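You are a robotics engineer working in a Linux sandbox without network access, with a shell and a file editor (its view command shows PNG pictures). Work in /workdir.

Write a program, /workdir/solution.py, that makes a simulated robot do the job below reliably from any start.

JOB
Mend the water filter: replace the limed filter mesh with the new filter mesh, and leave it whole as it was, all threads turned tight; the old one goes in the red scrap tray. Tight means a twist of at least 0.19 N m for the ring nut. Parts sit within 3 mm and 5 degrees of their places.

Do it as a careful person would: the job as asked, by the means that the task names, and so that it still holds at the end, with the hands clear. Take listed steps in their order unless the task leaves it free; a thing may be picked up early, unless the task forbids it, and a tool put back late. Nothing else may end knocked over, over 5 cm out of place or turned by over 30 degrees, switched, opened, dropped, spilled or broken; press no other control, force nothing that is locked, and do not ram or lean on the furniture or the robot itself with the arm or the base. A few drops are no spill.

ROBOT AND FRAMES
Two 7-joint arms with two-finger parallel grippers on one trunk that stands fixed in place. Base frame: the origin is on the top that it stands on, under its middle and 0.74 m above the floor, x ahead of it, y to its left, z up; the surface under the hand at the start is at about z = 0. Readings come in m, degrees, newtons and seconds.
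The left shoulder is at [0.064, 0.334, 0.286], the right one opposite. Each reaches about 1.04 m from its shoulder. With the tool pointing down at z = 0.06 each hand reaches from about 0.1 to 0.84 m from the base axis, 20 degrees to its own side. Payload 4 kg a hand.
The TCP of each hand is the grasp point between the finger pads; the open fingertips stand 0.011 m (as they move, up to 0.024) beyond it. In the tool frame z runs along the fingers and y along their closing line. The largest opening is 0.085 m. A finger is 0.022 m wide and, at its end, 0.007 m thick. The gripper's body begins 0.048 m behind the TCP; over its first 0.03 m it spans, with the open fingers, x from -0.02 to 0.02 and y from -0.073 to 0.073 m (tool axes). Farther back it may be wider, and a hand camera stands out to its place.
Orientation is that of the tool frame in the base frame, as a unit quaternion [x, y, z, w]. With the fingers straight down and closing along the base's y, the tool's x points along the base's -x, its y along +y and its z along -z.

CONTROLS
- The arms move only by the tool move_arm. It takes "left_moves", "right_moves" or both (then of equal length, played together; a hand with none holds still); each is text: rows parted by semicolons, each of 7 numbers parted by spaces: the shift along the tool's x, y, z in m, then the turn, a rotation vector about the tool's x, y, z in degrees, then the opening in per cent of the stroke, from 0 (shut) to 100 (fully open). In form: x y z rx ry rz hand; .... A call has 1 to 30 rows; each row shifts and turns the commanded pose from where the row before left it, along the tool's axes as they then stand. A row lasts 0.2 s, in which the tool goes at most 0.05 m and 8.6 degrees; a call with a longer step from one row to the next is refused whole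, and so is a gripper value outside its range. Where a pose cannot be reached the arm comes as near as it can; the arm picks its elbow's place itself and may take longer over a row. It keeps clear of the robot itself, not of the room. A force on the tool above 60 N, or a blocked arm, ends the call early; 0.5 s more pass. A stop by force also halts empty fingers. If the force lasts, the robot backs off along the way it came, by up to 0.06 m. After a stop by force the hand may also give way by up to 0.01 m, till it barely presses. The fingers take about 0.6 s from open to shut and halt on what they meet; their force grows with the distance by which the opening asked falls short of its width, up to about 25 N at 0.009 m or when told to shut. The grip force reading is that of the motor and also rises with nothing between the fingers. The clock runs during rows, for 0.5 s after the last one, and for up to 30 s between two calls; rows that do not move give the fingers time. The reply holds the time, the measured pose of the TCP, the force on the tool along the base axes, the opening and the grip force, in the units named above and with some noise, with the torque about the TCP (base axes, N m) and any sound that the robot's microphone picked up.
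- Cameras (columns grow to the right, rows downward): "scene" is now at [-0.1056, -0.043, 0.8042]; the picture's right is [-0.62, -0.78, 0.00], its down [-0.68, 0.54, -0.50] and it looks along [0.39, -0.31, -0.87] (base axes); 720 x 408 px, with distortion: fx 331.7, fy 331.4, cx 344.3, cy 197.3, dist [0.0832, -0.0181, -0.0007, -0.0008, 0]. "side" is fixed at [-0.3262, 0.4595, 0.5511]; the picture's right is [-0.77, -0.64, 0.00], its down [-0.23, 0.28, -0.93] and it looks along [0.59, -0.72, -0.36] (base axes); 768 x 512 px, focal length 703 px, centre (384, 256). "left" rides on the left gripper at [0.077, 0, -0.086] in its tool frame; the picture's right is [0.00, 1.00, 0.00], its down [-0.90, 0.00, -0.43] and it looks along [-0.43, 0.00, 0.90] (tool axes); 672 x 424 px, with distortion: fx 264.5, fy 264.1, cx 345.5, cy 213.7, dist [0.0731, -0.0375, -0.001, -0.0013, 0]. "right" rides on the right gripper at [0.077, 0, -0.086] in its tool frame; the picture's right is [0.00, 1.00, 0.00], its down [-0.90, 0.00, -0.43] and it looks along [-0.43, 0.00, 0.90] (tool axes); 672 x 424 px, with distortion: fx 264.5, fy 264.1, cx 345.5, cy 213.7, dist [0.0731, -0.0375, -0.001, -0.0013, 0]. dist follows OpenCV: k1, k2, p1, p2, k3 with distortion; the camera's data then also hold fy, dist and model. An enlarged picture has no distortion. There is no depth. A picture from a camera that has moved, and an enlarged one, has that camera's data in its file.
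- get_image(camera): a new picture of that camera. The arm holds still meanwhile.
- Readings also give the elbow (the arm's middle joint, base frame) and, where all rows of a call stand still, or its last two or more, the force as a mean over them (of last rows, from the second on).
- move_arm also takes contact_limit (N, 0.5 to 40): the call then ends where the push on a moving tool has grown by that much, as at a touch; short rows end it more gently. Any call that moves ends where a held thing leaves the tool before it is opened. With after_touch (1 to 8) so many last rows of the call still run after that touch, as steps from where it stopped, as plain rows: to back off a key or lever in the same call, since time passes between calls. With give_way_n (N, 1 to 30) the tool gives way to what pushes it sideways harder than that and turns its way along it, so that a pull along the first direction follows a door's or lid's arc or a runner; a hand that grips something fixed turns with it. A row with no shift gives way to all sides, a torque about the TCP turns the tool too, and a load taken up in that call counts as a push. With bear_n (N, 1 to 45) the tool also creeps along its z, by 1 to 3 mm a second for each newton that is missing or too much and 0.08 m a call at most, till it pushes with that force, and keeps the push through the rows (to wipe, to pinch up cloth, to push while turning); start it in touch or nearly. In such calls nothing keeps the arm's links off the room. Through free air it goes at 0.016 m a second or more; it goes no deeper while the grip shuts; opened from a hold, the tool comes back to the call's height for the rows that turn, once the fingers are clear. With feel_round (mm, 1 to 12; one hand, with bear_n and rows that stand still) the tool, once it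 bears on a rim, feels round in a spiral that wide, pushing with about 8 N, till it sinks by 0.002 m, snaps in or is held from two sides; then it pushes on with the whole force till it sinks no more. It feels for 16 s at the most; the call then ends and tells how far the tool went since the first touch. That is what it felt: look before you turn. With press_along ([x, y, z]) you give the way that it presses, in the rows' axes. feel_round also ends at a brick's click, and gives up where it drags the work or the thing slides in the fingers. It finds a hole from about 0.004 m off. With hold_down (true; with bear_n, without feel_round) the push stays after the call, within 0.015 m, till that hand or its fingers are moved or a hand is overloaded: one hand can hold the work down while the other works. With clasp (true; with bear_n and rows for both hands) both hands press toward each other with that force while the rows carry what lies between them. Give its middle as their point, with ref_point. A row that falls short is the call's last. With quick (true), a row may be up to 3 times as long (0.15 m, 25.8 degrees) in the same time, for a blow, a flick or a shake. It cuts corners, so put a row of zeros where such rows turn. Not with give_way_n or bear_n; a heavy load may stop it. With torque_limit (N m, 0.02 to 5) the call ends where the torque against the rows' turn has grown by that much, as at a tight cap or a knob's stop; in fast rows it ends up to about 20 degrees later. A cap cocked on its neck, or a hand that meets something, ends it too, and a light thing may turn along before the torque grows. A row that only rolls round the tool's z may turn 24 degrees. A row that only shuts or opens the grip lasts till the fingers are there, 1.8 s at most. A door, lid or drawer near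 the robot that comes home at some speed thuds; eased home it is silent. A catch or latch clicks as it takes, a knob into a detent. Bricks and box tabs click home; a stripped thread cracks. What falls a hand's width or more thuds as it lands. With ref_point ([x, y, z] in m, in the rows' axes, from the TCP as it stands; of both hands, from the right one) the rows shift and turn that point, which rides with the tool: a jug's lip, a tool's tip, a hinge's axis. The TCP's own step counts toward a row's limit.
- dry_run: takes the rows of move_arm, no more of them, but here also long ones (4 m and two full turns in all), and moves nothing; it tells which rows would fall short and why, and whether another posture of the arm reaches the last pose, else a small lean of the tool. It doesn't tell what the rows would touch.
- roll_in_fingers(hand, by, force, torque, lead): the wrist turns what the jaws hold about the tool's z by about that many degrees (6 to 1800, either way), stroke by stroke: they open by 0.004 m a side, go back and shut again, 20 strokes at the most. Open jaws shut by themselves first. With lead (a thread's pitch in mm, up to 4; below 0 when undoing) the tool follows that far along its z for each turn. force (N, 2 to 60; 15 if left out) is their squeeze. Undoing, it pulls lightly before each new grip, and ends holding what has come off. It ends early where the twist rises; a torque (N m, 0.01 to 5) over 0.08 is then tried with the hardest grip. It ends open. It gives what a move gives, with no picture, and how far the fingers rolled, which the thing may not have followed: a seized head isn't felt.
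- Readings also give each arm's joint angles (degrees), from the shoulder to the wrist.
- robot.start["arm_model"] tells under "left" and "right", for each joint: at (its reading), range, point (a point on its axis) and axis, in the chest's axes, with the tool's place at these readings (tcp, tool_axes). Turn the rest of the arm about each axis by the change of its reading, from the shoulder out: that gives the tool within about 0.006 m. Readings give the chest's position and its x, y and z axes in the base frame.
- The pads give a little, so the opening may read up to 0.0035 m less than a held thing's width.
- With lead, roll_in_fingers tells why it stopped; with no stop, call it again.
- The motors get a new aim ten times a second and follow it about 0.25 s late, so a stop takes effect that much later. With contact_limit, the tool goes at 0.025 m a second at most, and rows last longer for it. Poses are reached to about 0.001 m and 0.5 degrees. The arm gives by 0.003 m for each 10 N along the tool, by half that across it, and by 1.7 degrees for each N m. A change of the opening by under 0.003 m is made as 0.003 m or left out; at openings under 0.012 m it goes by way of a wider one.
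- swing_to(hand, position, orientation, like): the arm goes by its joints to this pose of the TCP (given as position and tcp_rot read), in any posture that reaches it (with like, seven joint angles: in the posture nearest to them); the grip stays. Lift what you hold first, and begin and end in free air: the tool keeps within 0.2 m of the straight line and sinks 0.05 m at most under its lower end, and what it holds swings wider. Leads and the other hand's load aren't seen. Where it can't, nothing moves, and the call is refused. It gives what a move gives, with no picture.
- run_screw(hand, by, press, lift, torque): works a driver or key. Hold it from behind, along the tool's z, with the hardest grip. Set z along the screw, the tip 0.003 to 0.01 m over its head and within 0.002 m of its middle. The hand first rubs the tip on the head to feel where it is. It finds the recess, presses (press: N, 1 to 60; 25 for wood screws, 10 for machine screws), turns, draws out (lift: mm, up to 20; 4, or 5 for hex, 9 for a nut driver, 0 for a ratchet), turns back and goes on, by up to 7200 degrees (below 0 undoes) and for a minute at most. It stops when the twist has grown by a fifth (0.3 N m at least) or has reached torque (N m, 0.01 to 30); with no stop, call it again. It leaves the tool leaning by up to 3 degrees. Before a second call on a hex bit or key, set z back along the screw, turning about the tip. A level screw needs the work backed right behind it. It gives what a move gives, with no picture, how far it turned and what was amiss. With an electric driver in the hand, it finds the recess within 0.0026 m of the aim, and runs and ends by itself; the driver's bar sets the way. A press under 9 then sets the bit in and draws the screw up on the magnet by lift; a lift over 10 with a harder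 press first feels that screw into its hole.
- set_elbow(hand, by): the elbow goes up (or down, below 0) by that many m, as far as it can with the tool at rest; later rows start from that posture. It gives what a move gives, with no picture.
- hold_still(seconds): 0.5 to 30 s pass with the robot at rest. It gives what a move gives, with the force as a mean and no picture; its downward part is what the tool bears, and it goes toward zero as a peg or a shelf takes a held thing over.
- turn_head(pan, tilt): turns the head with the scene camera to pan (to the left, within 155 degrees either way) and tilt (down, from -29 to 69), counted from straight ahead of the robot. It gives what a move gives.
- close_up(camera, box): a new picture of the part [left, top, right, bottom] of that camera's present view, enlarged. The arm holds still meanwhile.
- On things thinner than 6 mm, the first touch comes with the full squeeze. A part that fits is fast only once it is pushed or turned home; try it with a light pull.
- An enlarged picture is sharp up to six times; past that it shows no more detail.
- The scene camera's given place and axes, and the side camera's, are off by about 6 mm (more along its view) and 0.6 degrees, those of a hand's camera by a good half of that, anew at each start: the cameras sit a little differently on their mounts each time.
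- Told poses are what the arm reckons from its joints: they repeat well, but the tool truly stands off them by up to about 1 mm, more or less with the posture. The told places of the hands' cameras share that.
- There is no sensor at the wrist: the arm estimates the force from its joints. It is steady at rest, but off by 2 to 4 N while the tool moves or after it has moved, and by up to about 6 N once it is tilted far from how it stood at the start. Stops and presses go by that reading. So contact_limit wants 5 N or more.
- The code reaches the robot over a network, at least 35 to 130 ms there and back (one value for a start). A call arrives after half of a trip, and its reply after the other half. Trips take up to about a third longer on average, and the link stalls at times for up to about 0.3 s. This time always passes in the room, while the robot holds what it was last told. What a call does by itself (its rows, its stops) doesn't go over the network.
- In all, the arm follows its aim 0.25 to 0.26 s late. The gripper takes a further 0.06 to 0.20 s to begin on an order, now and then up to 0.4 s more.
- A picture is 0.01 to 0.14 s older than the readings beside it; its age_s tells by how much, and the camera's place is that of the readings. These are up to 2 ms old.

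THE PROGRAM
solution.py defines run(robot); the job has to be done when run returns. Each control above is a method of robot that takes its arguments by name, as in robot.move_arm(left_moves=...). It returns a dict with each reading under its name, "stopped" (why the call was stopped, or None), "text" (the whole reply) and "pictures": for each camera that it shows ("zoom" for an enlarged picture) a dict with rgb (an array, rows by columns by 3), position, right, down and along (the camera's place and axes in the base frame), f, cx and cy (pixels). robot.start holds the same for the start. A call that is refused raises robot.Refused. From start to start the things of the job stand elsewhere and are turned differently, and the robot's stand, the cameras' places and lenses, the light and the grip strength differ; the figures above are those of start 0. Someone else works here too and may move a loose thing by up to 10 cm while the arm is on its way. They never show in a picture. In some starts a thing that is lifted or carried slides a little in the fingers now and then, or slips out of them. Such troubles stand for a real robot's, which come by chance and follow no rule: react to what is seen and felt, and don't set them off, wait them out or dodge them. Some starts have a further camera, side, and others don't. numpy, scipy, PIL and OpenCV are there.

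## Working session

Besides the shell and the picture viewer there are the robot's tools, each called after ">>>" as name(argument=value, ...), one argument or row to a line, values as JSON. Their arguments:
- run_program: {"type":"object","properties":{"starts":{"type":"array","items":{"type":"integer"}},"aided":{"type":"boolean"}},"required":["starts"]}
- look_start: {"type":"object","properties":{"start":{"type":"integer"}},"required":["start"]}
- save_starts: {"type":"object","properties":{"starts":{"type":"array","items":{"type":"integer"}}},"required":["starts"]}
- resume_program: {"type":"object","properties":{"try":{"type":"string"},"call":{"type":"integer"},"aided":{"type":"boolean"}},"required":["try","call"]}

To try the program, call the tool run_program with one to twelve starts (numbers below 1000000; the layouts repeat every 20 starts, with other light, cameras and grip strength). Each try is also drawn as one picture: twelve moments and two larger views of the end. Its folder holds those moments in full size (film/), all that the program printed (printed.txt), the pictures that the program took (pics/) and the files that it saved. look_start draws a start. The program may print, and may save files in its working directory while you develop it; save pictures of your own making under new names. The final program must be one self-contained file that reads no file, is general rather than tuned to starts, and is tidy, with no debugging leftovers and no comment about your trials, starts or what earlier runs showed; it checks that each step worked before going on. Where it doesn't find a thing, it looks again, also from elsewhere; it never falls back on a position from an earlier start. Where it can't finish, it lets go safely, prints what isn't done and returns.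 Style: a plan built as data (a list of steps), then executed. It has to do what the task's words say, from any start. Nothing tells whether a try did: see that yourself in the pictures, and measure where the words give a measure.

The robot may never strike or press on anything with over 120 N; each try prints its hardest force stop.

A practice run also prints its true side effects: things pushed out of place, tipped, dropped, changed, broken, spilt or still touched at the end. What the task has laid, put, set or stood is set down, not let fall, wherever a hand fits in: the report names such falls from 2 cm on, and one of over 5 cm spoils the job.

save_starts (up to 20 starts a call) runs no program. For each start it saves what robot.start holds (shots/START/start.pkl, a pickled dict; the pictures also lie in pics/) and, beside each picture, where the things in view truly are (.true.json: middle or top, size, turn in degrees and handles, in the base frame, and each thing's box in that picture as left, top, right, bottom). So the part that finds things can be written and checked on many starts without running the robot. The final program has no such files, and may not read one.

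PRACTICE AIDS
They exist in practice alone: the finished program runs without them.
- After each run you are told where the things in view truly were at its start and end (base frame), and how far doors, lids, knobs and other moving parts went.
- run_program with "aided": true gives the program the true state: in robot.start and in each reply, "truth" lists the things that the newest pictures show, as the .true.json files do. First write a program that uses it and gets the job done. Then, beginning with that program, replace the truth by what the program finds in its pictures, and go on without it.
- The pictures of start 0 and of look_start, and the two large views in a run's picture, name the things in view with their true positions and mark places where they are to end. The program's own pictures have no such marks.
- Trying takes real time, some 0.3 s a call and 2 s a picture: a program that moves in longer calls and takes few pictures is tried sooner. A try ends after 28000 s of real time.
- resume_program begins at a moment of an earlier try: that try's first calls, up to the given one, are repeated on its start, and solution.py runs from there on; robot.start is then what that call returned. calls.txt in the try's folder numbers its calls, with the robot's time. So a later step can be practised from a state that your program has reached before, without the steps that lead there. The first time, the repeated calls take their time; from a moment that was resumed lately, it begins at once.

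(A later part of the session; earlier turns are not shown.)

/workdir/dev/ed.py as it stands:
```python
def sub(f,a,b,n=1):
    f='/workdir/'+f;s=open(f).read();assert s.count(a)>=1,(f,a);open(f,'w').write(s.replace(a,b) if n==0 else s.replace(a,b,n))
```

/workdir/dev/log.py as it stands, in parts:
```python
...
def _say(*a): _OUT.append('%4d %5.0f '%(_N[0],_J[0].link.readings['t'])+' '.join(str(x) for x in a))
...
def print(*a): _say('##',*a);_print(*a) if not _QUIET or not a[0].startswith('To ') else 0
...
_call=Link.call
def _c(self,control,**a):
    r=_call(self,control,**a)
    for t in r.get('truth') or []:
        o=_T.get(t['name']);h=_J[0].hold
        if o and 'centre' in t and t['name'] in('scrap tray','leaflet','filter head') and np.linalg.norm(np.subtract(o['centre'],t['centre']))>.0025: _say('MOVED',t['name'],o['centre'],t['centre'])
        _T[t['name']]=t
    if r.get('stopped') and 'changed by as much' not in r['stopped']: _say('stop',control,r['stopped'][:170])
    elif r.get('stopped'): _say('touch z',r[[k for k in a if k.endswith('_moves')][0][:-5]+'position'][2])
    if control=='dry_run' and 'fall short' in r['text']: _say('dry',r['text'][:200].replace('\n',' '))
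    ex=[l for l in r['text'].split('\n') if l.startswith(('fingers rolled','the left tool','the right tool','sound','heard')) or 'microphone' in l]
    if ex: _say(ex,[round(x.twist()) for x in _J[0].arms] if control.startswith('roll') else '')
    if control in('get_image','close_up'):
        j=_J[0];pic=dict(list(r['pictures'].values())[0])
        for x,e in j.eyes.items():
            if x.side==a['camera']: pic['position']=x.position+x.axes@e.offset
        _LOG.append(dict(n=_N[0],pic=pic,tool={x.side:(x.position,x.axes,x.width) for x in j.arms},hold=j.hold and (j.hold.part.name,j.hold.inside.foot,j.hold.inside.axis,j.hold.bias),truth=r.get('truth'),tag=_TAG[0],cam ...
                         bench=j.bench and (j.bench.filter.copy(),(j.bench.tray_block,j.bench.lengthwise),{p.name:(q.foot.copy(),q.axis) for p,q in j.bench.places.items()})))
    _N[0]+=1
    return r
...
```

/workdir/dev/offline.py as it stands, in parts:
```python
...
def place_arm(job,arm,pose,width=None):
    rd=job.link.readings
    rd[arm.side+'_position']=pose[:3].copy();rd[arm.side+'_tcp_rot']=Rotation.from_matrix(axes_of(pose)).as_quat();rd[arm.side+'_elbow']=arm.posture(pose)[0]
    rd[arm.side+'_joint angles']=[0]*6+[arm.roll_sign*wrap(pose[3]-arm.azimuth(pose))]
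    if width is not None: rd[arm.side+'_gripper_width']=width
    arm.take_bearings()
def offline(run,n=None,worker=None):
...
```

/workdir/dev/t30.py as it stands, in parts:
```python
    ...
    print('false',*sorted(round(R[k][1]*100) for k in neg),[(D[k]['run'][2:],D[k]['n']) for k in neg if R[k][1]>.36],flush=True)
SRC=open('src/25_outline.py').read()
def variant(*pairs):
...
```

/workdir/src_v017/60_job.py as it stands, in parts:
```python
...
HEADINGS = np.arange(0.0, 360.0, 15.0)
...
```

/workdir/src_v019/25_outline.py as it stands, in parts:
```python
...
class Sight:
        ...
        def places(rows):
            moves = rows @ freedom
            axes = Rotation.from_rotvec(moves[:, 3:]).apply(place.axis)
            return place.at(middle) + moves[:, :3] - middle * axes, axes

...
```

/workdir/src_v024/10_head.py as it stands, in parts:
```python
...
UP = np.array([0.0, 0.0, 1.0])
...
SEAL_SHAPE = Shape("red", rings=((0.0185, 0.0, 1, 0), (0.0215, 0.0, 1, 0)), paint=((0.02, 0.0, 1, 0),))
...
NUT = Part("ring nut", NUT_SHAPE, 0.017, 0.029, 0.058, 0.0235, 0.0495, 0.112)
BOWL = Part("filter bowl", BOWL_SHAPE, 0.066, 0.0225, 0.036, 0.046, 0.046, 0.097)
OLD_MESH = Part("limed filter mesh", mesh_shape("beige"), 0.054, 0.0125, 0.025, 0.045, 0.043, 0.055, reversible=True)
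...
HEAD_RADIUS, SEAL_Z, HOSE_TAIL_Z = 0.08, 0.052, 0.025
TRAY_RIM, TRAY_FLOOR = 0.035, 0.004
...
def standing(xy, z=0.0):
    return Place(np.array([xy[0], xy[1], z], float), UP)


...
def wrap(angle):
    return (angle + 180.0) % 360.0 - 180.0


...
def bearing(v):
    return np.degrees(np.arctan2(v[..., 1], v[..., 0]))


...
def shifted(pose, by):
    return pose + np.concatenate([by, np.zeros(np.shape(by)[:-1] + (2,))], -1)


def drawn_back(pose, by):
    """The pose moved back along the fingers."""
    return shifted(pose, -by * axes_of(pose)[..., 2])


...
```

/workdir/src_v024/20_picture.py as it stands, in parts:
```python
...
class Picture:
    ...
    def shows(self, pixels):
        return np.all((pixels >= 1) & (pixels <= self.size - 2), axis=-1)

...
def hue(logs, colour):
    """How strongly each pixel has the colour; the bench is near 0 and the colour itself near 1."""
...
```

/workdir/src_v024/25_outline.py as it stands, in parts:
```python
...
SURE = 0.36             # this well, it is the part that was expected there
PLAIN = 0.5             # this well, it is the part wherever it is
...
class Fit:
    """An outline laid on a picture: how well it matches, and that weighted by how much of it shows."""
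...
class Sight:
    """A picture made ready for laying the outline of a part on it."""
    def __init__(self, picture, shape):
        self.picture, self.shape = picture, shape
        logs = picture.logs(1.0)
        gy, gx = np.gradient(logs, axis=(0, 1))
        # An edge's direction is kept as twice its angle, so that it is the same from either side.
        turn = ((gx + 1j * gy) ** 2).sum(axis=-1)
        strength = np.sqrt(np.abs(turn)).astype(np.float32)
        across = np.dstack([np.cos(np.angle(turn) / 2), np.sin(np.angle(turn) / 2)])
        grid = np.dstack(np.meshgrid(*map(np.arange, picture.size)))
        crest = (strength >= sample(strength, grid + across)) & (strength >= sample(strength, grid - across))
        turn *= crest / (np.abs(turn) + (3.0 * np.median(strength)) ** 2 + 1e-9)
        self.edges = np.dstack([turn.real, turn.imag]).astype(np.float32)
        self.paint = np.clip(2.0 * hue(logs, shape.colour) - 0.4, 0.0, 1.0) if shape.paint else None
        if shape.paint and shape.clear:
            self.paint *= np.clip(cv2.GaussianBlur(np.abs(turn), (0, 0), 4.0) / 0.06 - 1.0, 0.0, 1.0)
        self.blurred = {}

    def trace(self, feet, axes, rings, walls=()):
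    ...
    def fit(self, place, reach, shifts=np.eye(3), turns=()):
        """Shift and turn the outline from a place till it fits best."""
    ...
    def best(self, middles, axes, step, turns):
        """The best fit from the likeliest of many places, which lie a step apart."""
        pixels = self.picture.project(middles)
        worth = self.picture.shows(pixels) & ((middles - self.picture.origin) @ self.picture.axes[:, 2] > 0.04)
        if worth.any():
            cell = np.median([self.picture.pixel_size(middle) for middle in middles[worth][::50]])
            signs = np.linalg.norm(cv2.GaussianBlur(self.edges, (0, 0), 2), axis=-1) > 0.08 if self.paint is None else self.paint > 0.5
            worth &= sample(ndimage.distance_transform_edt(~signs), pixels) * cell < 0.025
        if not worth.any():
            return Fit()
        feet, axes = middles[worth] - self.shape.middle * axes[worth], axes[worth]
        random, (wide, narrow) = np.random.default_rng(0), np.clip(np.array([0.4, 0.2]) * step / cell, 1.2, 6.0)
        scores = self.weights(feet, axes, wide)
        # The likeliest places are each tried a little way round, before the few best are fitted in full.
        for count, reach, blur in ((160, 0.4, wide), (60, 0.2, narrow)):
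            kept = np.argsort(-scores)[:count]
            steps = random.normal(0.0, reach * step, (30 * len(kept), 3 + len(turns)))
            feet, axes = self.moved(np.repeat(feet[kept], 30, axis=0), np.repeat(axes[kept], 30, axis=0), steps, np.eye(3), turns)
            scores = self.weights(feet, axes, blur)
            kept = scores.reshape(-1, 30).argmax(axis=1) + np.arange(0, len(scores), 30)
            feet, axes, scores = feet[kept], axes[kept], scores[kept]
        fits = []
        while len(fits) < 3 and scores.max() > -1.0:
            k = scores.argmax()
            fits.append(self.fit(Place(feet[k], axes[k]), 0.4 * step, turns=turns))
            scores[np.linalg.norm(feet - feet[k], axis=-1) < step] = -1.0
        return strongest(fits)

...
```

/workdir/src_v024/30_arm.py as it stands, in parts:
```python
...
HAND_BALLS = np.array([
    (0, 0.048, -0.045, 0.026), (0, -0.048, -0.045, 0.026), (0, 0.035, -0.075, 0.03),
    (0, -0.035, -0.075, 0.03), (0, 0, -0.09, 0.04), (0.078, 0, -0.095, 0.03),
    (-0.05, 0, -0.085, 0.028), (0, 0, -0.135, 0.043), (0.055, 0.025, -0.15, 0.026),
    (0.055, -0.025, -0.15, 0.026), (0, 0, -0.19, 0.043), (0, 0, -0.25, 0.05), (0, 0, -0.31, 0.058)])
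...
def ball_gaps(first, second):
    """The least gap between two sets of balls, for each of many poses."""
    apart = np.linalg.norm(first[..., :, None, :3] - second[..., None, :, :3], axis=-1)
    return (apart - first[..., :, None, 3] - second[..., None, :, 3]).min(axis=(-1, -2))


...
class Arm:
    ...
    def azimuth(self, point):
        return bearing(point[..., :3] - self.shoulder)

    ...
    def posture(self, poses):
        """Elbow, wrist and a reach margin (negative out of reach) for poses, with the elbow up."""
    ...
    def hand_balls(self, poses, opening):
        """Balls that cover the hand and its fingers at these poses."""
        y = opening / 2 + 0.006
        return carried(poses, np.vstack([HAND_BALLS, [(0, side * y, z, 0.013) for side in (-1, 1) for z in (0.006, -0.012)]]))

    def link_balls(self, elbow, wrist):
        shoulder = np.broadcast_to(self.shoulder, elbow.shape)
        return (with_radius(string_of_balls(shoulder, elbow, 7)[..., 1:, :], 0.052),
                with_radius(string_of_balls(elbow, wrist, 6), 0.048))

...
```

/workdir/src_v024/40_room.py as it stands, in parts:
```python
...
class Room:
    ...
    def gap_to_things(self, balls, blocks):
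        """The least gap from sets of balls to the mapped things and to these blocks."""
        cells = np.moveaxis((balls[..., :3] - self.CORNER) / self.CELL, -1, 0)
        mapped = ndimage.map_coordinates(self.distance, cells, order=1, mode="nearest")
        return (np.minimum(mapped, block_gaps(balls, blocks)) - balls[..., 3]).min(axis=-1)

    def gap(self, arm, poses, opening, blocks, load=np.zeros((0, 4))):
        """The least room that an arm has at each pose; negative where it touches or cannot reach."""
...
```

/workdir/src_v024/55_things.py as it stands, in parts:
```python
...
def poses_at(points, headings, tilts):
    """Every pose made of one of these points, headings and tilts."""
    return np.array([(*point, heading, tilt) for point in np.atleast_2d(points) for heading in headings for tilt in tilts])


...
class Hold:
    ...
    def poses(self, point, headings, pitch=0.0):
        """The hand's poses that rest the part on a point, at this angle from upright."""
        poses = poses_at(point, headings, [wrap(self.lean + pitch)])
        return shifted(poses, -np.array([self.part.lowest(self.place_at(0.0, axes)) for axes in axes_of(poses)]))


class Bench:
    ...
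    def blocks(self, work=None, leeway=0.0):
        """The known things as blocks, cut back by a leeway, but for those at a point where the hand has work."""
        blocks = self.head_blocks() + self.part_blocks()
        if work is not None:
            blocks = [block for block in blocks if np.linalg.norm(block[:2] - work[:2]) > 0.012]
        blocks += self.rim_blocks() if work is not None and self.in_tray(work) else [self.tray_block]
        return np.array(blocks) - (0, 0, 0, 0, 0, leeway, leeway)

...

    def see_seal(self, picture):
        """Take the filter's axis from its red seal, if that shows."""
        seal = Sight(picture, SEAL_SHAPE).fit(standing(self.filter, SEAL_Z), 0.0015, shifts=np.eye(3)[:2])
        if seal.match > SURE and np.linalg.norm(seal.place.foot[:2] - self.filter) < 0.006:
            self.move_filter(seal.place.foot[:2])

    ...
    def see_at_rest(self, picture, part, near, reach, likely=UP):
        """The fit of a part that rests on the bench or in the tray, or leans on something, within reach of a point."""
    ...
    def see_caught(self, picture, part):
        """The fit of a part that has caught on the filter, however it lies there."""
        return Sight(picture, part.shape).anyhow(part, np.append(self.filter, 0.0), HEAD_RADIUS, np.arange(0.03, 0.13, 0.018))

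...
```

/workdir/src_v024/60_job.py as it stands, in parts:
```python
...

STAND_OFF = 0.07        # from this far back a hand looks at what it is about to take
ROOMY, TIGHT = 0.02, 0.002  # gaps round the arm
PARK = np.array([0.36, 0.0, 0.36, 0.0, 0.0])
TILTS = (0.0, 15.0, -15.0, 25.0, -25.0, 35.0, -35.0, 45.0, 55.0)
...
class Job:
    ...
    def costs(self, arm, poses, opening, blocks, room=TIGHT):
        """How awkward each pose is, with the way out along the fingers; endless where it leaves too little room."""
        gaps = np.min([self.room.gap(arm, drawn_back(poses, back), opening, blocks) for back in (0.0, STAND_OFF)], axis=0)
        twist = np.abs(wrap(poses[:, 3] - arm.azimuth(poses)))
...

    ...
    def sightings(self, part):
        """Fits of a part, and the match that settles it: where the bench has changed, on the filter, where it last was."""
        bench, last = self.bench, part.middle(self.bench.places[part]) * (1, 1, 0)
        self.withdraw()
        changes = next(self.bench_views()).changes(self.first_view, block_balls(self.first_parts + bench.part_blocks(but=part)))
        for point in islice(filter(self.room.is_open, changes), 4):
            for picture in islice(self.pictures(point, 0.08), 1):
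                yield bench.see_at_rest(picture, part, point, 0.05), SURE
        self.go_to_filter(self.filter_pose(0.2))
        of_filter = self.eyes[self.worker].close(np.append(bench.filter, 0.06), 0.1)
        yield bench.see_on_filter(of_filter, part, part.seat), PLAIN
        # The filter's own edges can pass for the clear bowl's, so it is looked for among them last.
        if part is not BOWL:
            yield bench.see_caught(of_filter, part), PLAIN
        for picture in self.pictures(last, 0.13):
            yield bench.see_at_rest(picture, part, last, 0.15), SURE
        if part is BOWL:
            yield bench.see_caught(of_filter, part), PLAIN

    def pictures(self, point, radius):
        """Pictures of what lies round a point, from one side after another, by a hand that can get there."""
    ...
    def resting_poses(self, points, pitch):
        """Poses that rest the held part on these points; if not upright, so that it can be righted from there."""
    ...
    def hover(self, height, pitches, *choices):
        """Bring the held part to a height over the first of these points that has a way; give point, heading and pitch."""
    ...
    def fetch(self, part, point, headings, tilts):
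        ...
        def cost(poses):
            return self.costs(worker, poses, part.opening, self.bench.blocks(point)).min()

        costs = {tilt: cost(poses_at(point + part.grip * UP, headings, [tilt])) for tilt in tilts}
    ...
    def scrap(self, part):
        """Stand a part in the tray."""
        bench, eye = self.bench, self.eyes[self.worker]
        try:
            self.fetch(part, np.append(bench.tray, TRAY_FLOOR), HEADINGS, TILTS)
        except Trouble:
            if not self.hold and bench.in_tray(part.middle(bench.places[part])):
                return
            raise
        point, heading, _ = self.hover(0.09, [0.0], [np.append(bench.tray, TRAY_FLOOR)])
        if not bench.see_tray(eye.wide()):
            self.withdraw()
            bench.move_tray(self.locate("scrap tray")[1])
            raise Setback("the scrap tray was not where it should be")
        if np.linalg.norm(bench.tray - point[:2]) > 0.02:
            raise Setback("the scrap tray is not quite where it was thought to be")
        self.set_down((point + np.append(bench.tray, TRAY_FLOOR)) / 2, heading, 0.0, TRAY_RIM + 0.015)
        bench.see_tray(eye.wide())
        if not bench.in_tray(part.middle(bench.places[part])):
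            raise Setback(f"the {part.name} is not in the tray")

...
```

```bash
cd /workdir && python3 - <<'EOF'
exec(open('dev/ed.py').read())
f='src/25_outline.py'
sub(f,'''        turn *= crest / (np.abs(turn) + (3.0 * np.median(strength)) ** 2 + 1e-9)
        self.edges = np.dstack([turn.real, turn.imag]).astype(np.float32)
        self.paint = np.clip(2.0 * hue(logs, shape.colour) - 0.4, 0.0, 1.0) if shape.paint else None
        if shape.paint and shape.clear:
            self.paint *= np.clip(cv2.GaussianBlur(np.abs(turn), (0, 0), 4.0) / 0.06 - 1.0, 0.0, 1.0)
        self.blurred = {}
''','''        faint, bold = (turn * crest / (np.abs(turn) + (grain * np.median(strength)) ** 2 + 1e-9) for grain in (1.2, 3.0))
        edges = bold
        self.paint = np.clip(2.0 * hue(logs, shape.colour) - 0.4, 0.0, 1.0) if shape.paint else None
        if shape.paint and shape.clear:
            # A clear thing is bench-coloured but full of edges, and its outline is faint.
            self.paint *= np.clip(cv2.GaussianBlur(np.abs(bold), (0, 0), 4.0) / 0.06 - 1.0, 0.0, 1.0)
            edges = faint
        self.edges, self.blurred = np.dstack([edges.real, edges.imag]).astype(np.float32), {}
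''')
f='src/55_things.py'
sub(f,'''    def see_seal(self, picture):
        """Take the filter's axis from its red seal, if that shows."""
        seal = Sight(picture, SEAL_SHAPE).fit(standing(self.filter, SEAL_Z), 0.0015, shifts=np.eye(3)[:2])
''','''    def seal_in(self, picture):
        return Sight(picture, SEAL_SHAPE).fit(standing(self.filter, SEAL_Z), 0.0015, shifts=np.eye(3)[:2])

    def see_seal(self, picture):
        """Take the filter's axis from its red seal, if that shows."""
        seal = self.seal_in(picture)
''')
sub(f,'''            return Fit()
        low = part.seat''','''            return Fit()
        # The filter's own edges can pass for the clear bowl's, but the bowl dims the seal.
        if part is BOWL and fit.match < self.seal_in(picture).match:
            return Fit()
        low = part.seat''')
f='src/60_job.py'
sub(f,'''        # The filter's own edges can pass for the clear bowl's, so it is looked for among them last.
        if part is not BOWL:
            yield bench.see_caught(of_filter, part), PLAIN
        for picture in self.pictures(last, 0.13):
            yield bench.see_at_rest(picture, part, last, 0.15), SURE
        if part is BOWL:
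            yield bench.see_caught(of_filter, part), PLAIN
''','''        if not part.shape.clear:
            yield bench.see_caught(of_filter, part), PLAIN
        for picture in self.pictures(last, 0.13):
            yield bench.see_at_rest(picture, part, last, 0.15), SURE
''')
sub('dev/log.py','''    r=_call(self,control,**a)
''','''    w=_time.time();r=_call(self,control,**a);w=_time.time()-w
    if w>40: _say('WALL',control,'%.0f'%w)
''')
EOF
cat > dev/t28.py <<'EOF'
exec(open('dev/offline.py').read())
job,e,L=offline('024_start66',80)
h=job.hold;arm=h.arm;room=job.room;b=job.bench
place_arm(job,arm,np.array([*b.filter,.125,bearing(e['tool']['left'][1][:,1])+90,15]),.025)
print(h.inside,h.lean,b.tray,arm.pose)
def parts(poses,opening,blocks):
    elbow,wrist,reach=arm.posture(poses);ua,fa=arm.link_balls(elbow,wrist);hand=arm.hand_balls(poses,opening)
    above=(hand[...,:len(HAND_BALLS),2]-hand[...,:len(HAND_BALLS),3]).min(axis=-1)
    return np.array([poses[:,3],3e3*reach,1e3*above,1e3*room.gap_to_things(hand,blocks),1e3*room.gap_to_things(np.concatenate([ua,fa],-2),blocks),1e3*ball_gaps(np.concatenate([hand,ua,fa],-2),room.rest_of_robot[arm]),1e3*ball_gaps(hand,arm.column),1e3*ball_gaps(hand,ua),wrap(poses[:,3]-arm.azimuth(poses))]).round().astype(int)
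p=np.append(b.tray,TRAY_FLOOR)
ps=h.poses(p,HEADINGS)[14:23]
print(parts(ps,.06,b.blocks(p)));print(parts(drawn_back(ps,.07),.06,b.blocks(p)));print(parts(shifted(ps,.09*UP),.025,b.blocks()))
print(list(job.resting_poses([p],0.)))
for t in TILTS: print(t,job.costs(arm,poses_at(p+.045*UP,HEADINGS,[t]),.06,b.blocks(p)).min(),job.costs(job.arms[0],poses_at(p+.045*UP,HEADINGS,[t]),.06,b.blocks(p)).min())
EOF
python3 dev/t28.py
```

```text
Place(foot=array([-0.0123,  0.    ,  0.0428]), axis=array([ 0.2592,  0.    , -0.9658])) 15.025043435743683 [ 0.2294 -0.4458] [  0.2147  -0.2501   0.125  -75.2982  15.    ]
[[ 210  225  240  255  270  285  300  315  330]
 [-147  -89  -38    0   23   29   17  -12  -55]
 [  66   66   66   66   66   66   66   66   66]
 [  31   24   19   16   15   16   19   24   31]
 [ 146  145  143  142  141  139  137  135  133]
 [  53   56   62   67   49   30   11   -4  -14]
 [ 648  629  612  599  591  589  593  603  618]
 [ 228  217  207  204  204  204  204  204  210]
 [ -72  -57  -42  -27  -12    3   18   33   48]]
[[ 210  225  240  255  270  285  300  315  330]
 [-161  -90  -28   20   49   56   41    5  -48]
 [ 134  134  134  134  134  134  134  134  134]
 [  69   67   66   66   67   66   66   67   69]
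 [ 148  146  145  143  141  139  137  134  132]
 [   6    4   15   35   45   20   -1  -22  -34]
 [ 653  629  608  593  583  581  586  598  615]
 [ 230  217  205  204  204  204  204  204  209]
 [ -74  -58  -43  -28  -13    3   18   33   49]]
[[ 210  225  240  255  270  285  300  315  330]
 [-184 -126  -77  -39  -16  -11  -23  -51  -93]
 [ 156  156  156  156  156  156  156  156  156]
 [  85   85   85   85   85   85   85   85   85]
 [ 146  145  144  142  141  139  137  135  134]
 [  19   17   25   40   41   22    4  -12  -23]
 [ 656  641  625  612  605  603  607  616  630]
 [ 235  224  214  207  204  204  204  210  218]
 [ -72  -57  -42  -27  -12    3   18   33   48]]
[array([  0.2296,  -0.4465,   0.0485, 285.    ,  15.025 ]), array([  0.2294,  -0.4466,   0.0485, 270.    ,  15.025 ])]
0.0 inf inf
15.0 -1.3908573747759627 inf
-15.0 inf -3.1063514468523623
25.0 -0.8136160766140783 inf
-25.0 inf -2.7063514468523624
35.0 -0.43299088375484973 inf
-35.0 1.238174100902688 -2.1563514468523626
45.0 0.7041734630242609 inf
55.0 inf inf
```

```bash
cd /workdir && grep -H MOVED runs/0[12]*/log.txt | cut -c1-140; grep -H -c "dry " runs/02[234]*/log.txt | grep -v ":0"; grep -h "dry " runs/02[234]*/log.txt | cut -c1-220 | head
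```

```text
runs/019_start1/log.txt: 231   465 MOVED leaflet [0.576, 0.14, 0.133] [0.578, 0.144, 0.133]
runs/023_start50/log.txt: 113   305 MOVED scrap tray [0.16, 0.07, 0.017] [0.157, 0.057, 0.017]
runs/023_start50/log.txt: 115   309 MOVED scrap tray [0.157, 0.057, 0.017] [0.155, 0.055, 0.018]
runs/024_start45/log.txt: 130   373 MOVED filter head [0.215, -0.1, 0.032] [0.215, -0.1, 0.133]
runs/024_start45/log.txt: 132   378 MOVED filter head [0.215, -0.1, 0.132] [0.394, -0.188, 0.062]
runs/024_start45/log.txt: 134   380 MOVED filter head [0.394, -0.188, 0.062] [0.39, -0.193, 0.062]
runs/024_start45/log.txt: 136   382 MOVED filter head [0.39, -0.193, 0.062] [0.407, -0.168, 0.023]
runs/024_start45/log.txt: 136   382 MOVED scrap tray [0.23, -0.29, 0.018] [0.225, -0.29, 0.018]
```

```bash
cd /workdir && python3 - <<'EOF'
exec(open('dev/ed.py').read())
f='src/60_job.py'
sub(f,'''STAND_OFF = 0.07        # from this far back a hand looks at what it is about to take
''','''STAND_OFF = 0.07        # from this far back a hand looks at what it is about to take
HOVER = 0.09            # from this high, at the most, it lowers a part
''')
sub(f,'''            return self.costs(worker, poses, part.opening, self.bench.blocks(point)).min()
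''','''            above = self.room.gap(worker, shifted(poses, HOVER * UP), part.width, self.bench.blocks(point))
            return self.costs(worker, poses, part.opening, self.bench.blocks(point))[above > 0.01].min(initial=np.inf)
''')
sub(f,"self.hover(0.09, [0.0]","self.hover(HOVER, [0.0]")
EOF
cat > dev/t33.py <<'EOF'
exec(open('dev/offline.py').read())
runs={}
for f in sorted(glob.glob('runs/02[2-4]_start*/log.pkl')): runs[int(f.split('start')[1].split('/')[0])%20]=f.split('/')[1]
for k in sorted(runs):
    job,e,L=offline(runs[k],30);b=job.bench;w=job.worker;b.places.pop(NUT);b.places.pop(BOWL)
    def cost(poses,part,point):
        above=job.room.gap(w,shifted(poses,HOVER*UP),part.width,b.blocks(point));c=job.costs(w,poses,part.opening,b.blocks(point))
        return c[above>.01].min(initial=np.inf),c.min(),above[np.isfinite(c)].max(initial=-1)
    p=np.append(b.tray,TRAY_FLOOR)
    print(k,'tray',' '.join('%d:%.1f/%.1f/%.0f'%(t,*(np.array(cost(poses_at(p+.045*UP,HEADINGS,[t]),OLD_MESH,p))*(1,1,1e3))) for t in TILTS if np.isfinite(cost(poses_at(p+.045*UP,HEADINGS,[t]),OLD_MESH,p)[1])))
    p=np.append(b.filter,.046)
    print('    filter',' '.join('%s%d:%.1f/%.0f'%(q.name[0],t,*(np.array(cost(poses_at(p+q.grip*UP,[job.heading],[t]),q,p))[::2]*(1,1e3))) for q in(NUT,BOWL) for t in TILTS[:3]))
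EOF
python3 dev/t33.py | cut -c1-170
```

```text
0 tray 15:-1.1/-1.1/42 -15:-0.0/-0.0/18 25:-0.7/-0.7/50 -25:0.3/0.3/12 35:-0.3/-0.3/53 -35:0.7/0.7/31 45:0.9/0.9/42
    filter r0:-3.8/67 r15:-3.1/80 r-15:-3.1/56 f0:-3.8/72 f15:-3.1/80 f-15:-3.1/52
1 tray 0:-3.3/-3.3/46 15:-1.8/-1.8/50 -15:-1.2/-1.2/55 25:-1.4/-1.4/62 -25:-0.7/-0.7/74 35:-0.9/-0.9/70 -35:0.2/0.2/85 45:0.9/0.5/76
    filter r0:-3.8/132 r15:-3.1/135 r-15:-3.1/114 f0:-3.8/135 f15:-3.1/135 f-15:-3.1/111
2 tray 15:-1.5/-1.5/49 -15:inf/1.3/9 25:-1.1/-1.1/61 -25:inf/0.4/-1 35:-0.7/-0.7/58 -35:0.3/0.3/19 45:0.9/0.9/30
    filter r0:-3.8/68 r15:-3.1/81 r-15:-3.1/57 f0:-3.8/73 f15:-3.1/81 f-15:-3.1/53
3 tray 0:-3.3/-3.3/43 15:-1.6/-1.6/57 -15:-0.5/-0.5/22 25:-1.2/-1.2/64 -25:-0.0/-0.0/38 35:-0.5/-0.9/67 -35:0.4/0.2/49 45:0.9/0.9/72
    filter r0:-3.8/89 r15:-3.1/89 r-15:-3.1/80 f0:-3.8/89 f15:-3.1/88 f-15:-3.1/77
4 tray 15:-0.6/-0.9/11 -15:-0.1/-0.6/17 25:-0.9/-0.9/18 -25:-0.1/-0.1/20 35:-0.7/-0.7/19 -35:0.1/0.1/19 45:0.8/0.8/13
    filter r0:-2.4/22 r15:-3.1/40 r-15:inf/5 f0:-2.8/28 f15:-3.1/40 f-15:inf/-1000
5 tray 0:-3.3/-3.3/50 15:-2.1/-2.1/62 -15:-1.3/-1.3/55 25:-1.7/-1.7/75 -25:-0.8/-0.8/72 35:-0.9/-1.2/82 -35:0.2/-0.9/82 45:0.9/0.6/28
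    filter r0:-3.8/109 r15:-3.1/113 r-15:-3.1/106 f0:-3.8/109 f15:-3.1/113 f-15:-3.1/106
6 tray 15:inf/-1.4/-9 25:-0.8/-0.8/44 35:-0.4/-0.4/57 -35:inf/1.2/-3 45:0.7/0.7/66
    filter r0:-3.8/45 r15:-3.1/54 r-15:-3.1/45 f0:-3.8/43 f15:-3.1/48 f-15:-2.2/39
7 tray 0:-3.3/-3.3/37 15:-1.7/-1.7/51 -15:-0.5/-0.5/26 25:-1.3/-1.3/57 -25:-0.1/-0.1/39 35:-0.5/-0.9/60 -35:0.4/0.2/51 45:0.9/0.9/72
    filter r0:-3.8/96 r15:-3.1/115 r-15:-3.1/81 f0:-3.8/100 f15:-3.1/116 f-15:-3.1/78
8 tray 15:inf/-0.3/-2 -15:-2.2/-2.2/19 25:-0.5/-0.7/11 -25:-1.5/-1.5/26 35:-1.3/-1.3/16 -35:-0.9/-0.9/38 45:1.0/1.0/35
    filter r0:-3.8/100 r15:-3.1/105 r-15:-3.1/74 f0:-3.8/98 f15:-3.1/116 f-15:-3.1/73
9 tray 15:-1.3/-1.3/49 -15:0.3/0.3/14 25:-0.9/-0.9/53 -25:0.1/0.1/12 35:-0.5/-0.5/58 -35:0.5/0.5/29 45:0.9/0.9/44
    filter r0:-3.8/68 r15:-3.1/80 r-15:-3.1/56 f0:-3.8/72 f15:-3.1/80 f-15:-3.1/53
10 tray 0:-3.6/-3.6/96 15:-2.6/-2.6/94 -15:-3.0/-3.0/95 25:-1.0/-1.0/94 -25:-2.5/-2.5/95 35:-0.5/-0.5/91 -35:-2.1/-2.1/88 45:1.2/1.2/87
    filter r0:-3.8/117 r15:-3.1/126 r-15:-3.1/60 f0:-3.8/112 f15:-3.1/128 f-15:-3.1/66
11 tray 15:-1.6/-1.6/49 -15:0.9/0.9/11 25:-1.2/-1.2/58 -25:inf/-0.2/5 35:-0.8/-0.8/61 -35:0.3/0.3/23 45:0.9/0.9/35
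    filter r0:-3.8/68 r15:-3.1/81 r-15:-3.1/57 f0:-3.8/73 f15:-3.1/80 f-15:-3.1/53
12 tray 15:inf/-0.2/-3 -15:-2.1/-2.1/18 25:-0.5/-0.7/10 -25:-1.5/-1.5/25 35:-1.3/-1.3/16 -35:-0.9/-0.9/38 45:0.8/0.8/34 55:inf/2.1/-7
    filter r0:-3.8/100 r15:-3.1/105 r-15:-3.1/74 f0:-3.8/98 f15:-3.1/116 f-15:-3.1/73
13 tray 0:-3.3/-3.3/32 15:-1.9/-1.9/36 -15:-1.3/-1.3/37 25:-1.5/-1.5/40 -25:-0.8/-0.8/41 35:-1.0/-1.0/44 -35:0.2/0.2/44 45:0.9/0.9/46
    filter r0:-3.8/41 r15:-3.1/42 r-15:-3.1/39 f0:-3.8/41 f15:-3.1/42 f-15:-3.1/40
14 tray 0:-3.3/-3.3/71 15:-2.7/-2.7/72 -15:-2.2/-2.2/83 25:-2.3/-2.3/85 -25:-1.7/-1.7/96 35:-1.6/-1.6/89 -35:-1.0/-1.1/96 45:0.3/0.3/75 55:2.4/2.4/56
    filter r0:-3.8/121 r15:-2.5/118 r-15:-3.1/120 f0:-3.8/127 f15:-3.1/125 f-15:-3.1/129
15 tray 15:-1.7/-1.7/28 -15:-1.0/-1.0/35 25:-0.7/-0.7/29 -25:0.2/0.2/29 35:-0.3/-0.3/30 -35:0.7/0.7/30 45:0.9/0.9/32
    filter r0:-2.3/21 r15:-3.1/40 r-15:inf/4 f0:-2.7/28 f15:-3.1/39 f-15:inf/-1000
16 tray 0:-1.1/-1.1/11 15:-1.0/-1.2/13 -15:-2.2/-2.2/30 25:-1.2/-1.2/22 -25:-1.6/-1.6/37 35:-1.3/-1.3/29 -35:-0.9/-0.9/51 45:inf/1.5/-11
    filter r0:-3.8/101 r15:-3.1/105 r-15:-3.1/74 f0:-3.8/98 f15:-3.1/116 f-15:-3.1/73
17 tray 0:-3.3/-3.3/56 15:-2.7/-2.7/58 -15:-2.2/-2.2/70 25:-2.1/-2.1/70 -25:-1.7/-1.7/81 35:-1.6/-1.6/74 -35:-0.9/-0.9/95 45:0.6/0.6/93 55:2.5/2.5/41
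    filter r0:-3.8/120 r15:-2.5/118 r-15:-3.1/120 f0:-3.8/136 f15:-3.1/133 f-15:-3.1/136
18 tray 0:-3.3/-3.3/68 15:-2.7/-2.7/70 -15:-2.1/-2.1/81 25:-2.3/-2.3/83 -25:-1.7/-1.7/93 35:-1.6/-1.6/86 -35:-1.0/-1.0/96 45:0.2/0.2/74 55:2.3/2.3/55
    filter r0:-3.8/97 r15:-2.6/98 r-15:-3.1/97 f0:-3.8/97 f15:-3.1/98 f-15:-3.1/97
19 tray 0:-3.3/-3.3/30 15:-1.6/-1.6/53 -15:-0.4/-0.4/22 25:-1.2/-1.2/60 -25:0.0/0.0/36 35:-0.5/-0.6/62 -35:0.5/0.2/48 45:0.9/0.9/70
    filter r0:-3.8/97 r15:-3.1/116 r-15:-3.1/81 f0:-3.8/101 f15:-3.1/116 f-15:-3.1/78
```

```bash
cd /workdir && cat src/*.py dev/log.py > solution.py && python3 -c "import ast;ast.parse(open('solution.py').read())" && rm -rf src_v025 && cp -r src src_v025 && grep -n "rolled\|WALL" dev/sum.py
```

```text
21:        elif 'rolled' in l: show=abs(float(re.search(r'rolled: ([-0-9.]+)',l).group(1)))!=600 and '-200.0' not in l
```

>>> run_program(
  starts=[45,62,66,72,73,74,75,76,77,78,79,80],
  aided=true,
)

```text
start 45: the program ran to its end; ended at 577 s after 178 calls; force stops 0; side effects: none; picture: runs/025_start45/film.png
truly, at the start (base frame, m): new filter mesh middle [0.195, 0.149, 0.027], turned 26.0 degrees; filter bowl middle [0.215, -0.1, 0.079], turned -90.0 degrees; ring nut middle [0.215, -0.1, 0.052], turned -90.0 degrees; limed filter mesh middle [0.215, -0.1, 0.07], turned -90.0 degrees; red scrap tray top [0.23, -0.29, 0.004], turned -90.0 degrees; leaflet middle [0.47, 0.112, 0.133], turned -86.0 degrees; filter head middle [0.215, -0.1, 0.032], turned -90.0 degrees
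truly, at the end (base frame, m): new filter mesh middle [0.215, -0.1, 0.07], turned -105.0 degrees; filter bowl middle [0.215, -0.1, 0.079], turned -89.0 degrees; ring nut middle [0.215, -0.1, 0.052], turned 150.0 degrees; limed filter mesh middle [0.223, -0.286, 0.031], turned -49.0 degrees; red scrap tray top [0.23, -0.29, 0.004], turned -90.0 degrees; leaflet middle [0.47, 0.112, 0.133], turned -86.0 degrees; scrap tray middle [0.23, -0.29, 0.018], turned -90.0 degrees
The filter is mended.

start 62: the program ran to its end; ended at 598 s after 182 calls; force stops 0; side effects: none; picture: runs/025_start62/film.png
truly, at the start (base frame, m): new filter mesh middle [0.292, 0.05, 0.027], turned -5.0 degrees; filter bowl middle [0.215, -0.2, 0.079], turned -90.0 degrees; ring nut middle [0.215, -0.2, 0.052], turned -90.0 degrees; limed filter mesh middle [0.215, -0.2, 0.07], turned -90.0 degrees; red scrap tray top [0.23, -0.39, 0.004], turned -90.0 degrees; leaflet middle [0.598, 0.04, 0.133], turned -95.0 degrees; scrap tray middle [0.23, -0.39, 0.018], turned -90.0 degrees
truly, at the end (base frame, m): new filter mesh middle [0.215, -0.2, 0.07], turned -34.0 degrees; filter bowl middle [0.215, -0.2, 0.079], turned -89.0 degrees; ring nut middle [0.215, -0.2, 0.052], turned 149.0 degrees; limed filter mesh middle [0.226, -0.387, 0.031], turned -90.0 degrees; red scrap tray top [0.23, -0.39, 0.004], turned -90.0 degrees; scrap tray middle [0.23, -0.39, 0.018], turned -90.0 degrees; flange nut middle [0.615, 0.417, 0.009], turned -93.0 degrees; filter head middle [0.215, -0.2, 0.032], turned -90.0 degrees; flange nut middle [0.616, 0.464, 0.009], turned -87.0 degrees; leaflet middle [0.598, 0.04, 0.133], turned -95.0 degrees; parts bin middle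 [0.665, 0.44, 0.035], turned -91.0 degrees; flange nut middle [0.666, 0.463, 0.009], turned -93.0 degrees
The filter is mended.

start 66: the program ran to its end; ended at 590 s after 174 calls; force stops 0; side effects: none; picture: runs/025_start66/film.png
truly, at the start (base frame, m): new filter mesh middle [0.272, 0.135, 0.027], turned -127.0 degrees; filter bowl middle [0.215, -0.25, 0.079], turned -90.0 degrees; ring nut middle [0.215, -0.25, 0.052], turned -90.0 degrees; limed filter mesh middle [0.215, -0.25, 0.07], turned -90.0 degrees; red scrap tray top [0.23, -0.44, 0.004], turned -90.0 degrees; leaflet middle [0.559, 0.091, 0.133], turned -102.0 degrees; scrap tray middle [0.23, -0.44, 0.018], turned -90.0 degrees; filter head middle [0.215, -0.25, 0.032], turned -90.0 degrees
truly, at the end (base frame, m): new filter mesh middle [0.215, -0.25, 0.07], turned -159.0 degrees; filter bowl middle [0.215, -0.25, 0.079], turned -91.0 degrees; ring nut middle [0.215, -0.25, 0.052], turned 148.0 degrees; limed filter mesh middle [0.231, -0.443, 0.031], turned -105.0 degrees; red scrap tray top [0.23, -0.44, 0.004], turned -90.0 degrees; leaflet middle [0.559, 0.091, 0.133], turned -102.0 degrees; filter head middle [0.215, -0.25, 0.032], turned -90.0 degrees; scrap tray middle [0.23, -0.44, 0.018], turned -90.0 degrees; parts bin middle [0.665, 0.39, 0.035], turned -91.0 degrees; flange nut middle [0.665, 0.366, 0.009], turned -84.0 degrees; flange nut middle [0.666, 0.413, 0.009], turned -93.0 degrees; hex bolt middle [0.619, 0.499, 0.01], turned -83.0 degrees
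The filter is mended.

start 72: the program ran to its end; ended at 587 s after 176 calls; force stops 0; side effects: none; picture: runs/025_start72/film.png
truly, at the start (base frame, m): new filter mesh middle [0.166, 0.184, 0.027], turned -121.0 degrees; filter bowl middle [0.165, -0.1, 0.079], turned -90.0 degrees; ring nut middle [0.165, -0.1, 0.052], turned -90.0 degrees; limed filter mesh middle [0.165, -0.1, 0.07], turned -90.0 degrees; red scrap tray top [0.18, -0.29, 0.004], turned -90.0 degrees; leaflet middle [0.429, 0.118, 0.133], turned -71.0 degrees; scrap tray middle [0.18, -0.29, 0.018], turned -90.0 degrees
truly, at the end (base frame, m): new filter mesh middle [0.165, -0.1, 0.07], turned -137.0 degrees; filter bowl middle [0.165, -0.1, 0.079], turned -94.0 degrees; ring nut middle [0.165, -0.1, 0.052], turned 152.0 degrees; limed filter mesh middle [0.181, -0.288, 0.031], turned 1.0 degrees; red scrap tray top [0.18, -0.29, 0.004], turned -90.0 degrees; leaflet middle [0.429, 0.118, 0.133], turned -71.0 degrees; scrap tray middle [0.18, -0.29, 0.018], turned -90.0 degrees; parts bin middle [0.615, 0.54, 0.035], turned -91.0 degrees; flange nut middle [0.565, 0.565, 0.009], turned -87.0 degrees
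The filter is mended.

start 73: the program ran to its end; ended at 543 s after 172 calls; force stops 0; side effects: none; picture: runs/025_start73/film.png
truly, at the start (base frame, m): new filter mesh middle [0.086, 0.085, 0.027], turned 84.0 degrees; filter bowl middle [0.215, -0.1, 0.079], turned -90.0 degrees; ring nut middle [0.215, -0.1, 0.052], turned -90.0 degrees; limed filter mesh middle [0.215, -0.1, 0.07], turned -90.0 degrees; red scrap tray top [0.23, -0.29, 0.004], turned -90.0 degrees; leaflet middle [0.614, 0.087, 0.133], turned -97.0 degrees; scrap tray middle [0.23, -0.29, 0.018], turned -90.0 degrees; filter head middle [0.215, -0.1, 0.032], turned -90.0 degrees
truly, at the end (base frame, m): new filter mesh middle [0.215, -0.1, 0.07], turned 88.0 degrees; filter bowl middle [0.215, -0.1, 0.079], turned -89.0 degrees; ring nut middle [0.215, -0.1, 0.052], turned 150.0 degrees; limed filter mesh middle [0.224, -0.289, 0.031], turned -44.0 degrees; red scrap tray top [0.23, -0.29, 0.004], turned -90.0 degrees; scrap tray middle [0.23, -0.29, 0.018], turned -90.0 degrees; leaflet middle [0.614, 0.087, 0.133], turned -97.0 degrees
The filter is mended.

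start 74: the program ran to its end; ended at 590 s after 173 calls; force stops 0; side effects: none; picture: runs/025_start74/film.png
truly, at the start (base frame, m): new filter mesh middle [0.15, 0.066, 0.027], turned -50.0 degrees; filter bowl middle [0.215, -0.05, 0.079], turned -90.0 degrees; ring nut middle [0.215, -0.05, 0.052], turned -90.0 degrees; limed filter mesh middle [0.215, -0.05, 0.07], turned -90.0 degrees; red scrap tray top [0.23, -0.24, 0.004], turned -90.0 degrees; leaflet middle [0.499, 0.198, 0.133], turned -86.0 degrees; scrap tray middle [0.23, -0.24, 0.018], turned -90.0 degrees; filter head middle [0.215, -0.05, 0.032], turned -90.0 degrees
truly, at the end (base frame, m): new filter mesh middle [0.215, -0.05, 0.07], turned -28.0 degrees; filter bowl middle [0.215, -0.05, 0.079], turned -89.0 degrees; ring nut middle [0.215, -0.05, 0.052], turned 151.0 degrees; limed filter mesh middle [0.23, -0.24, 0.031], turned -45.0 degrees; red scrap tray top [0.23, -0.24, 0.004], turned -90.0 degrees; leaflet middle [0.499, 0.198, 0.133], turned -86.0 degrees; scrap tray middle [0.23, -0.24, 0.018], turned -90.0 degrees
The filter is mended.

start 75: the program ran to its end; ended at 609 s after 194 calls; force stops 0; side effects: none; picture: runs/025_start75/film.png
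truly, at the start (base frame, m): new filter mesh middle [0.188, 0.024, 0.027], turned 109.0 degrees; filter bowl middle [0.165, -0.2, 0.079], turned -90.0 degrees; ring nut middle [0.165, -0.2, 0.052], turned -90.0 degrees; limed filter mesh middle [0.165, -0.2, 0.07], turned -90.0 degrees; red scrap tray top [0.18, -0.39, 0.004], turned -90.0 degrees; leaflet middle [0.467, 0.115, 0.133], turned -74.0 degrees; scrap tray middle [0.18, -0.39, 0.018], turned -90.0 degrees; filter head middle [0.165, -0.2, 0.032], turned -90.0 degrees
truly, at the end (base frame, m): new filter mesh middle [0.165, -0.2, 0.07], turned 165.0 degrees; filter bowl middle [0.165, -0.2, 0.079], turned -135.0 degrees; ring nut middle [0.165, -0.2, 0.052], turned 152.0 degrees; limed filter mesh middle [0.18, -0.395, 0.031], turned -149.0 degrees; red scrap tray top [0.18, -0.39, 0.004], turned -90.0 degrees; leaflet middle [0.467, 0.115, 0.133], turned -74.0 degrees; parts bin middle [0.615, 0.44, 0.035], turned -91.0 degrees; flange nut middle [0.615, 0.464, 0.009], turned -93.0 degrees; scrap tray middle [0.18, -0.39, 0.018], turned -90.0 degrees; filter head middle [0.165, -0.2, 0.032], turned -90.0 degrees
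The filter is mended.

start 76: the program ran to its end; ended at 614 s after 184 calls; force stops 0; side effects: none; picture: runs/025_start76/film.png
truly, at the start (base frame, m): new filter mesh middle [0.225, 0.023, 0.027], turned 154.0 degrees; filter bowl middle [0.165, -0.1, 0.079], turned -90.0 degrees; ring nut middle [0.165, -0.1, 0.052], turned -90.0 degrees; limed filter mesh middle [0.165, -0.1, 0.07], turned -90.0 degrees; red scrap tray top [0.18, -0.29, 0.004], turned -90.0 degrees; leaflet middle [0.479, 0.066, 0.133], turned -75.0 degrees; scrap tray middle [0.18, -0.29, 0.018], turned -90.0 degrees
truly, at the end (base frame, m): new filter mesh middle [0.165, -0.1, 0.07], turned 165.0 degrees; filter bowl middle [0.165, -0.1, 0.079], turned -84.0 degrees; ring nut middle [0.165, -0.1, 0.052], turned 165.0 degrees; limed filter mesh middle [0.178, -0.296, 0.031], turned -135.0 degrees; red scrap tray top [0.18, -0.29, 0.004], turned -90.0 degrees; leaflet middle [0.479, 0.066, 0.133], turned -75.0 degrees; scrap tray middle [0.18, -0.29, 0.018], turned -90.0 degrees; parts bin middle [0.615, 0.54, 0.035], turned -91.0 degrees; flange nut middle [0.565, 0.565, 0.009], turned -87.0 degrees
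The filter is mended.

start 77: the program ran to its end; ended at 537 s after 176 calls; force stops 0; side effects: none; picture: runs/025_start77/film.png
truly, at the start (base frame, m): new filter mesh middle [0.308, 0.248, 0.027], turned -3.0 degrees; filter bowl middle [0.215, -0.05, 0.079], turned -90.0 degrees; ring nut middle [0.215, -0.05, 0.052], turned -90.0 degrees; limed filter mesh middle [0.215, -0.05, 0.07], turned -90.0 degrees; red scrap tray top [0.23, -0.24, 0.004], turned -90.0 degrees; leaflet middle [0.658, 0.209, 0.133], turned -96.0 degrees; scrap tray middle [0.23, -0.24, 0.018], turned -90.0 degrees; filter head middle [0.215, -0.05, 0.032], turned -90.0 degrees
truly, at the end (base frame, m): new filter mesh middle [0.215, -0.05, 0.07], turned -57.0 degrees; filter bowl middle [0.215, -0.05, 0.079], turned -89.0 degrees; ring nut middle [0.215, -0.05, 0.052], turned 149.0 degrees; limed filter mesh middle [0.228, -0.245, 0.031], turned -44.0 degrees; red scrap tray top [0.23, -0.24, 0.004], turned -90.0 degrees; leaflet middle [0.658, 0.209, 0.133], turned -96.0 degrees; scrap tray middle [0.23, -0.24, 0.018], turned -90.0 degrees
The filter is mended.

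start 78: the program did not end by itself; ended at 149 s after 33 calls; force stops 0; side effects: none; picture: runs/025_start78/film.png
truly, at the start (base frame, m): new filter mesh middle [0.061, 0.242, 0.027], turned 145.0 degrees; filter bowl middle [0.215, -0.05, 0.079], turned -90.0 degrees; ring nut middle [0.215, -0.05, 0.052], turned -90.0 degrees; limed filter mesh middle [0.215, -0.05, 0.07], turned -90.0 degrees; red scrap tray top [0.23, -0.24, 0.004], turned -90.0 degrees; leaflet middle [0.502, 0.194, 0.133], turned -98.0 degrees; scrap tray middle [0.23, -0.24, 0.018], turned -90.0 degrees; filter head middle [0.215, -0.05, 0.032], turned -90.0 degrees
truly, at the end (base frame, m): new filter mesh middle [0.061, 0.242, 0.027], turned 145.0 degrees; filter bowl middle [0.215, -0.05, 0.079], turned -90.0 degrees; ring nut middle [0.215, -0.05, 0.057], turned 150.0 degrees; limed filter mesh middle [0.215, -0.05, 0.07], turned -90.0 degrees; red scrap tray top [0.23, -0.24, 0.004], turned -90.0 degrees; filter head middle [0.215, -0.05, 0.032], turned -90.0 degrees; scrap tray middle [0.23, -0.24, 0.018], turned -90.0 degrees; leaflet middle [0.502, 0.194, 0.133], turned -98.0 degrees

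start 79: the program ran to its end; ended at 616 s after 193 calls; force stops 0; side effects: none; picture: runs/025_start79/film.png
truly, at the start (base frame, m): new filter mesh middle [0.063, 0.236, 0.027], turned -167.0 degrees; filter bowl middle [0.215, -0.15, 0.079], turned -90.0 degrees; ring nut middle [0.215, -0.15, 0.052], turned -90.0 degrees; limed filter mesh middle [0.215, -0.15, 0.07], turned -90.0 degrees; red scrap tray top [0.23, -0.34, 0.004], turned -90.0 degrees; leaflet middle [0.534, 0.1, 0.133], turned -76.0 degrees; scrap tray middle [0.23, -0.34, 0.018], turned -90.0 degrees; filter head middle [0.215, -0.15, 0.032], turned -90.0 degrees
truly, at the end (base frame, m): new filter mesh middle [0.215, -0.15, 0.07], turned 145.0 degrees; filter bowl middle [0.215, -0.15, 0.079], turned -85.0 degrees; ring nut middle [0.215, -0.15, 0.052], turned 148.0 degrees; limed filter mesh middle [0.22, -0.337, 0.031], turned -45.0 degrees; red scrap tray top [0.23, -0.34, 0.004], turned -90.0 degrees; leaflet middle [0.534, 0.1, 0.133], turned -76.0 degrees; scrap tray middle [0.23, -0.34, 0.018], turned -90.0 degrees; filter head middle [0.215, -0.15, 0.032], turned -90.0 degrees; flange nut middle [0.616, 0.514, 0.009], turned -87.0 degrees
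The filter is mended.

start 80: the program ran to its end; ended at 603 s after 175 calls; force stops 0; side effects: none; picture: runs/025_start80/film.png
truly, at the start (base frame, m): new filter mesh middle [0.35, -0.174, 0.027], turned -91.0 degrees; filter bowl middle [0.215, -0.2, 0.079], turned -90.0 degrees; ring nut middle [0.215, -0.2, 0.052], turned -90.0 degrees; limed filter mesh middle [0.215, -0.2, 0.07], turned -90.0 degrees; red scrap tray top [0.23, -0.39, 0.004], turned -90.0 degrees; leaflet middle [0.501, 0.066, 0.133], turned -84.0 degrees; scrap tray middle [0.23, -0.39, 0.018], turned -90.0 degrees; filter head middle [0.215, -0.2, 0.032], turned -90.0 degrees
truly, at the end (base frame, m): new filter mesh middle [0.215, -0.2, 0.07], turned -61.0 degrees; filter bowl middle [0.215, -0.2, 0.079], turned -89.0 degrees; ring nut middle [0.215, -0.2, 0.052], turned 152.0 degrees; limed filter mesh middle [0.227, -0.389, 0.031], turned -135.0 degrees; red scrap tray top [0.23, -0.39, 0.004], turned -90.0 degrees; leaflet middle [0.501, 0.066, 0.133], turned -84.0 degrees; scrap tray middle [0.23, -0.39, 0.018], turned -90.0 degrees; flange nut middle [0.615, 0.417, 0.009], turned -93.0 degrees; filter head middle [0.215, -0.2, 0.032], turned -90.0 degrees; flange nut middle [0.616, 0.464, 0.009], turned -87.0 degrees; parts bin middle [0.665, 0.44, 0.035], turned -91.0 degrees
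The filter is mended.
```

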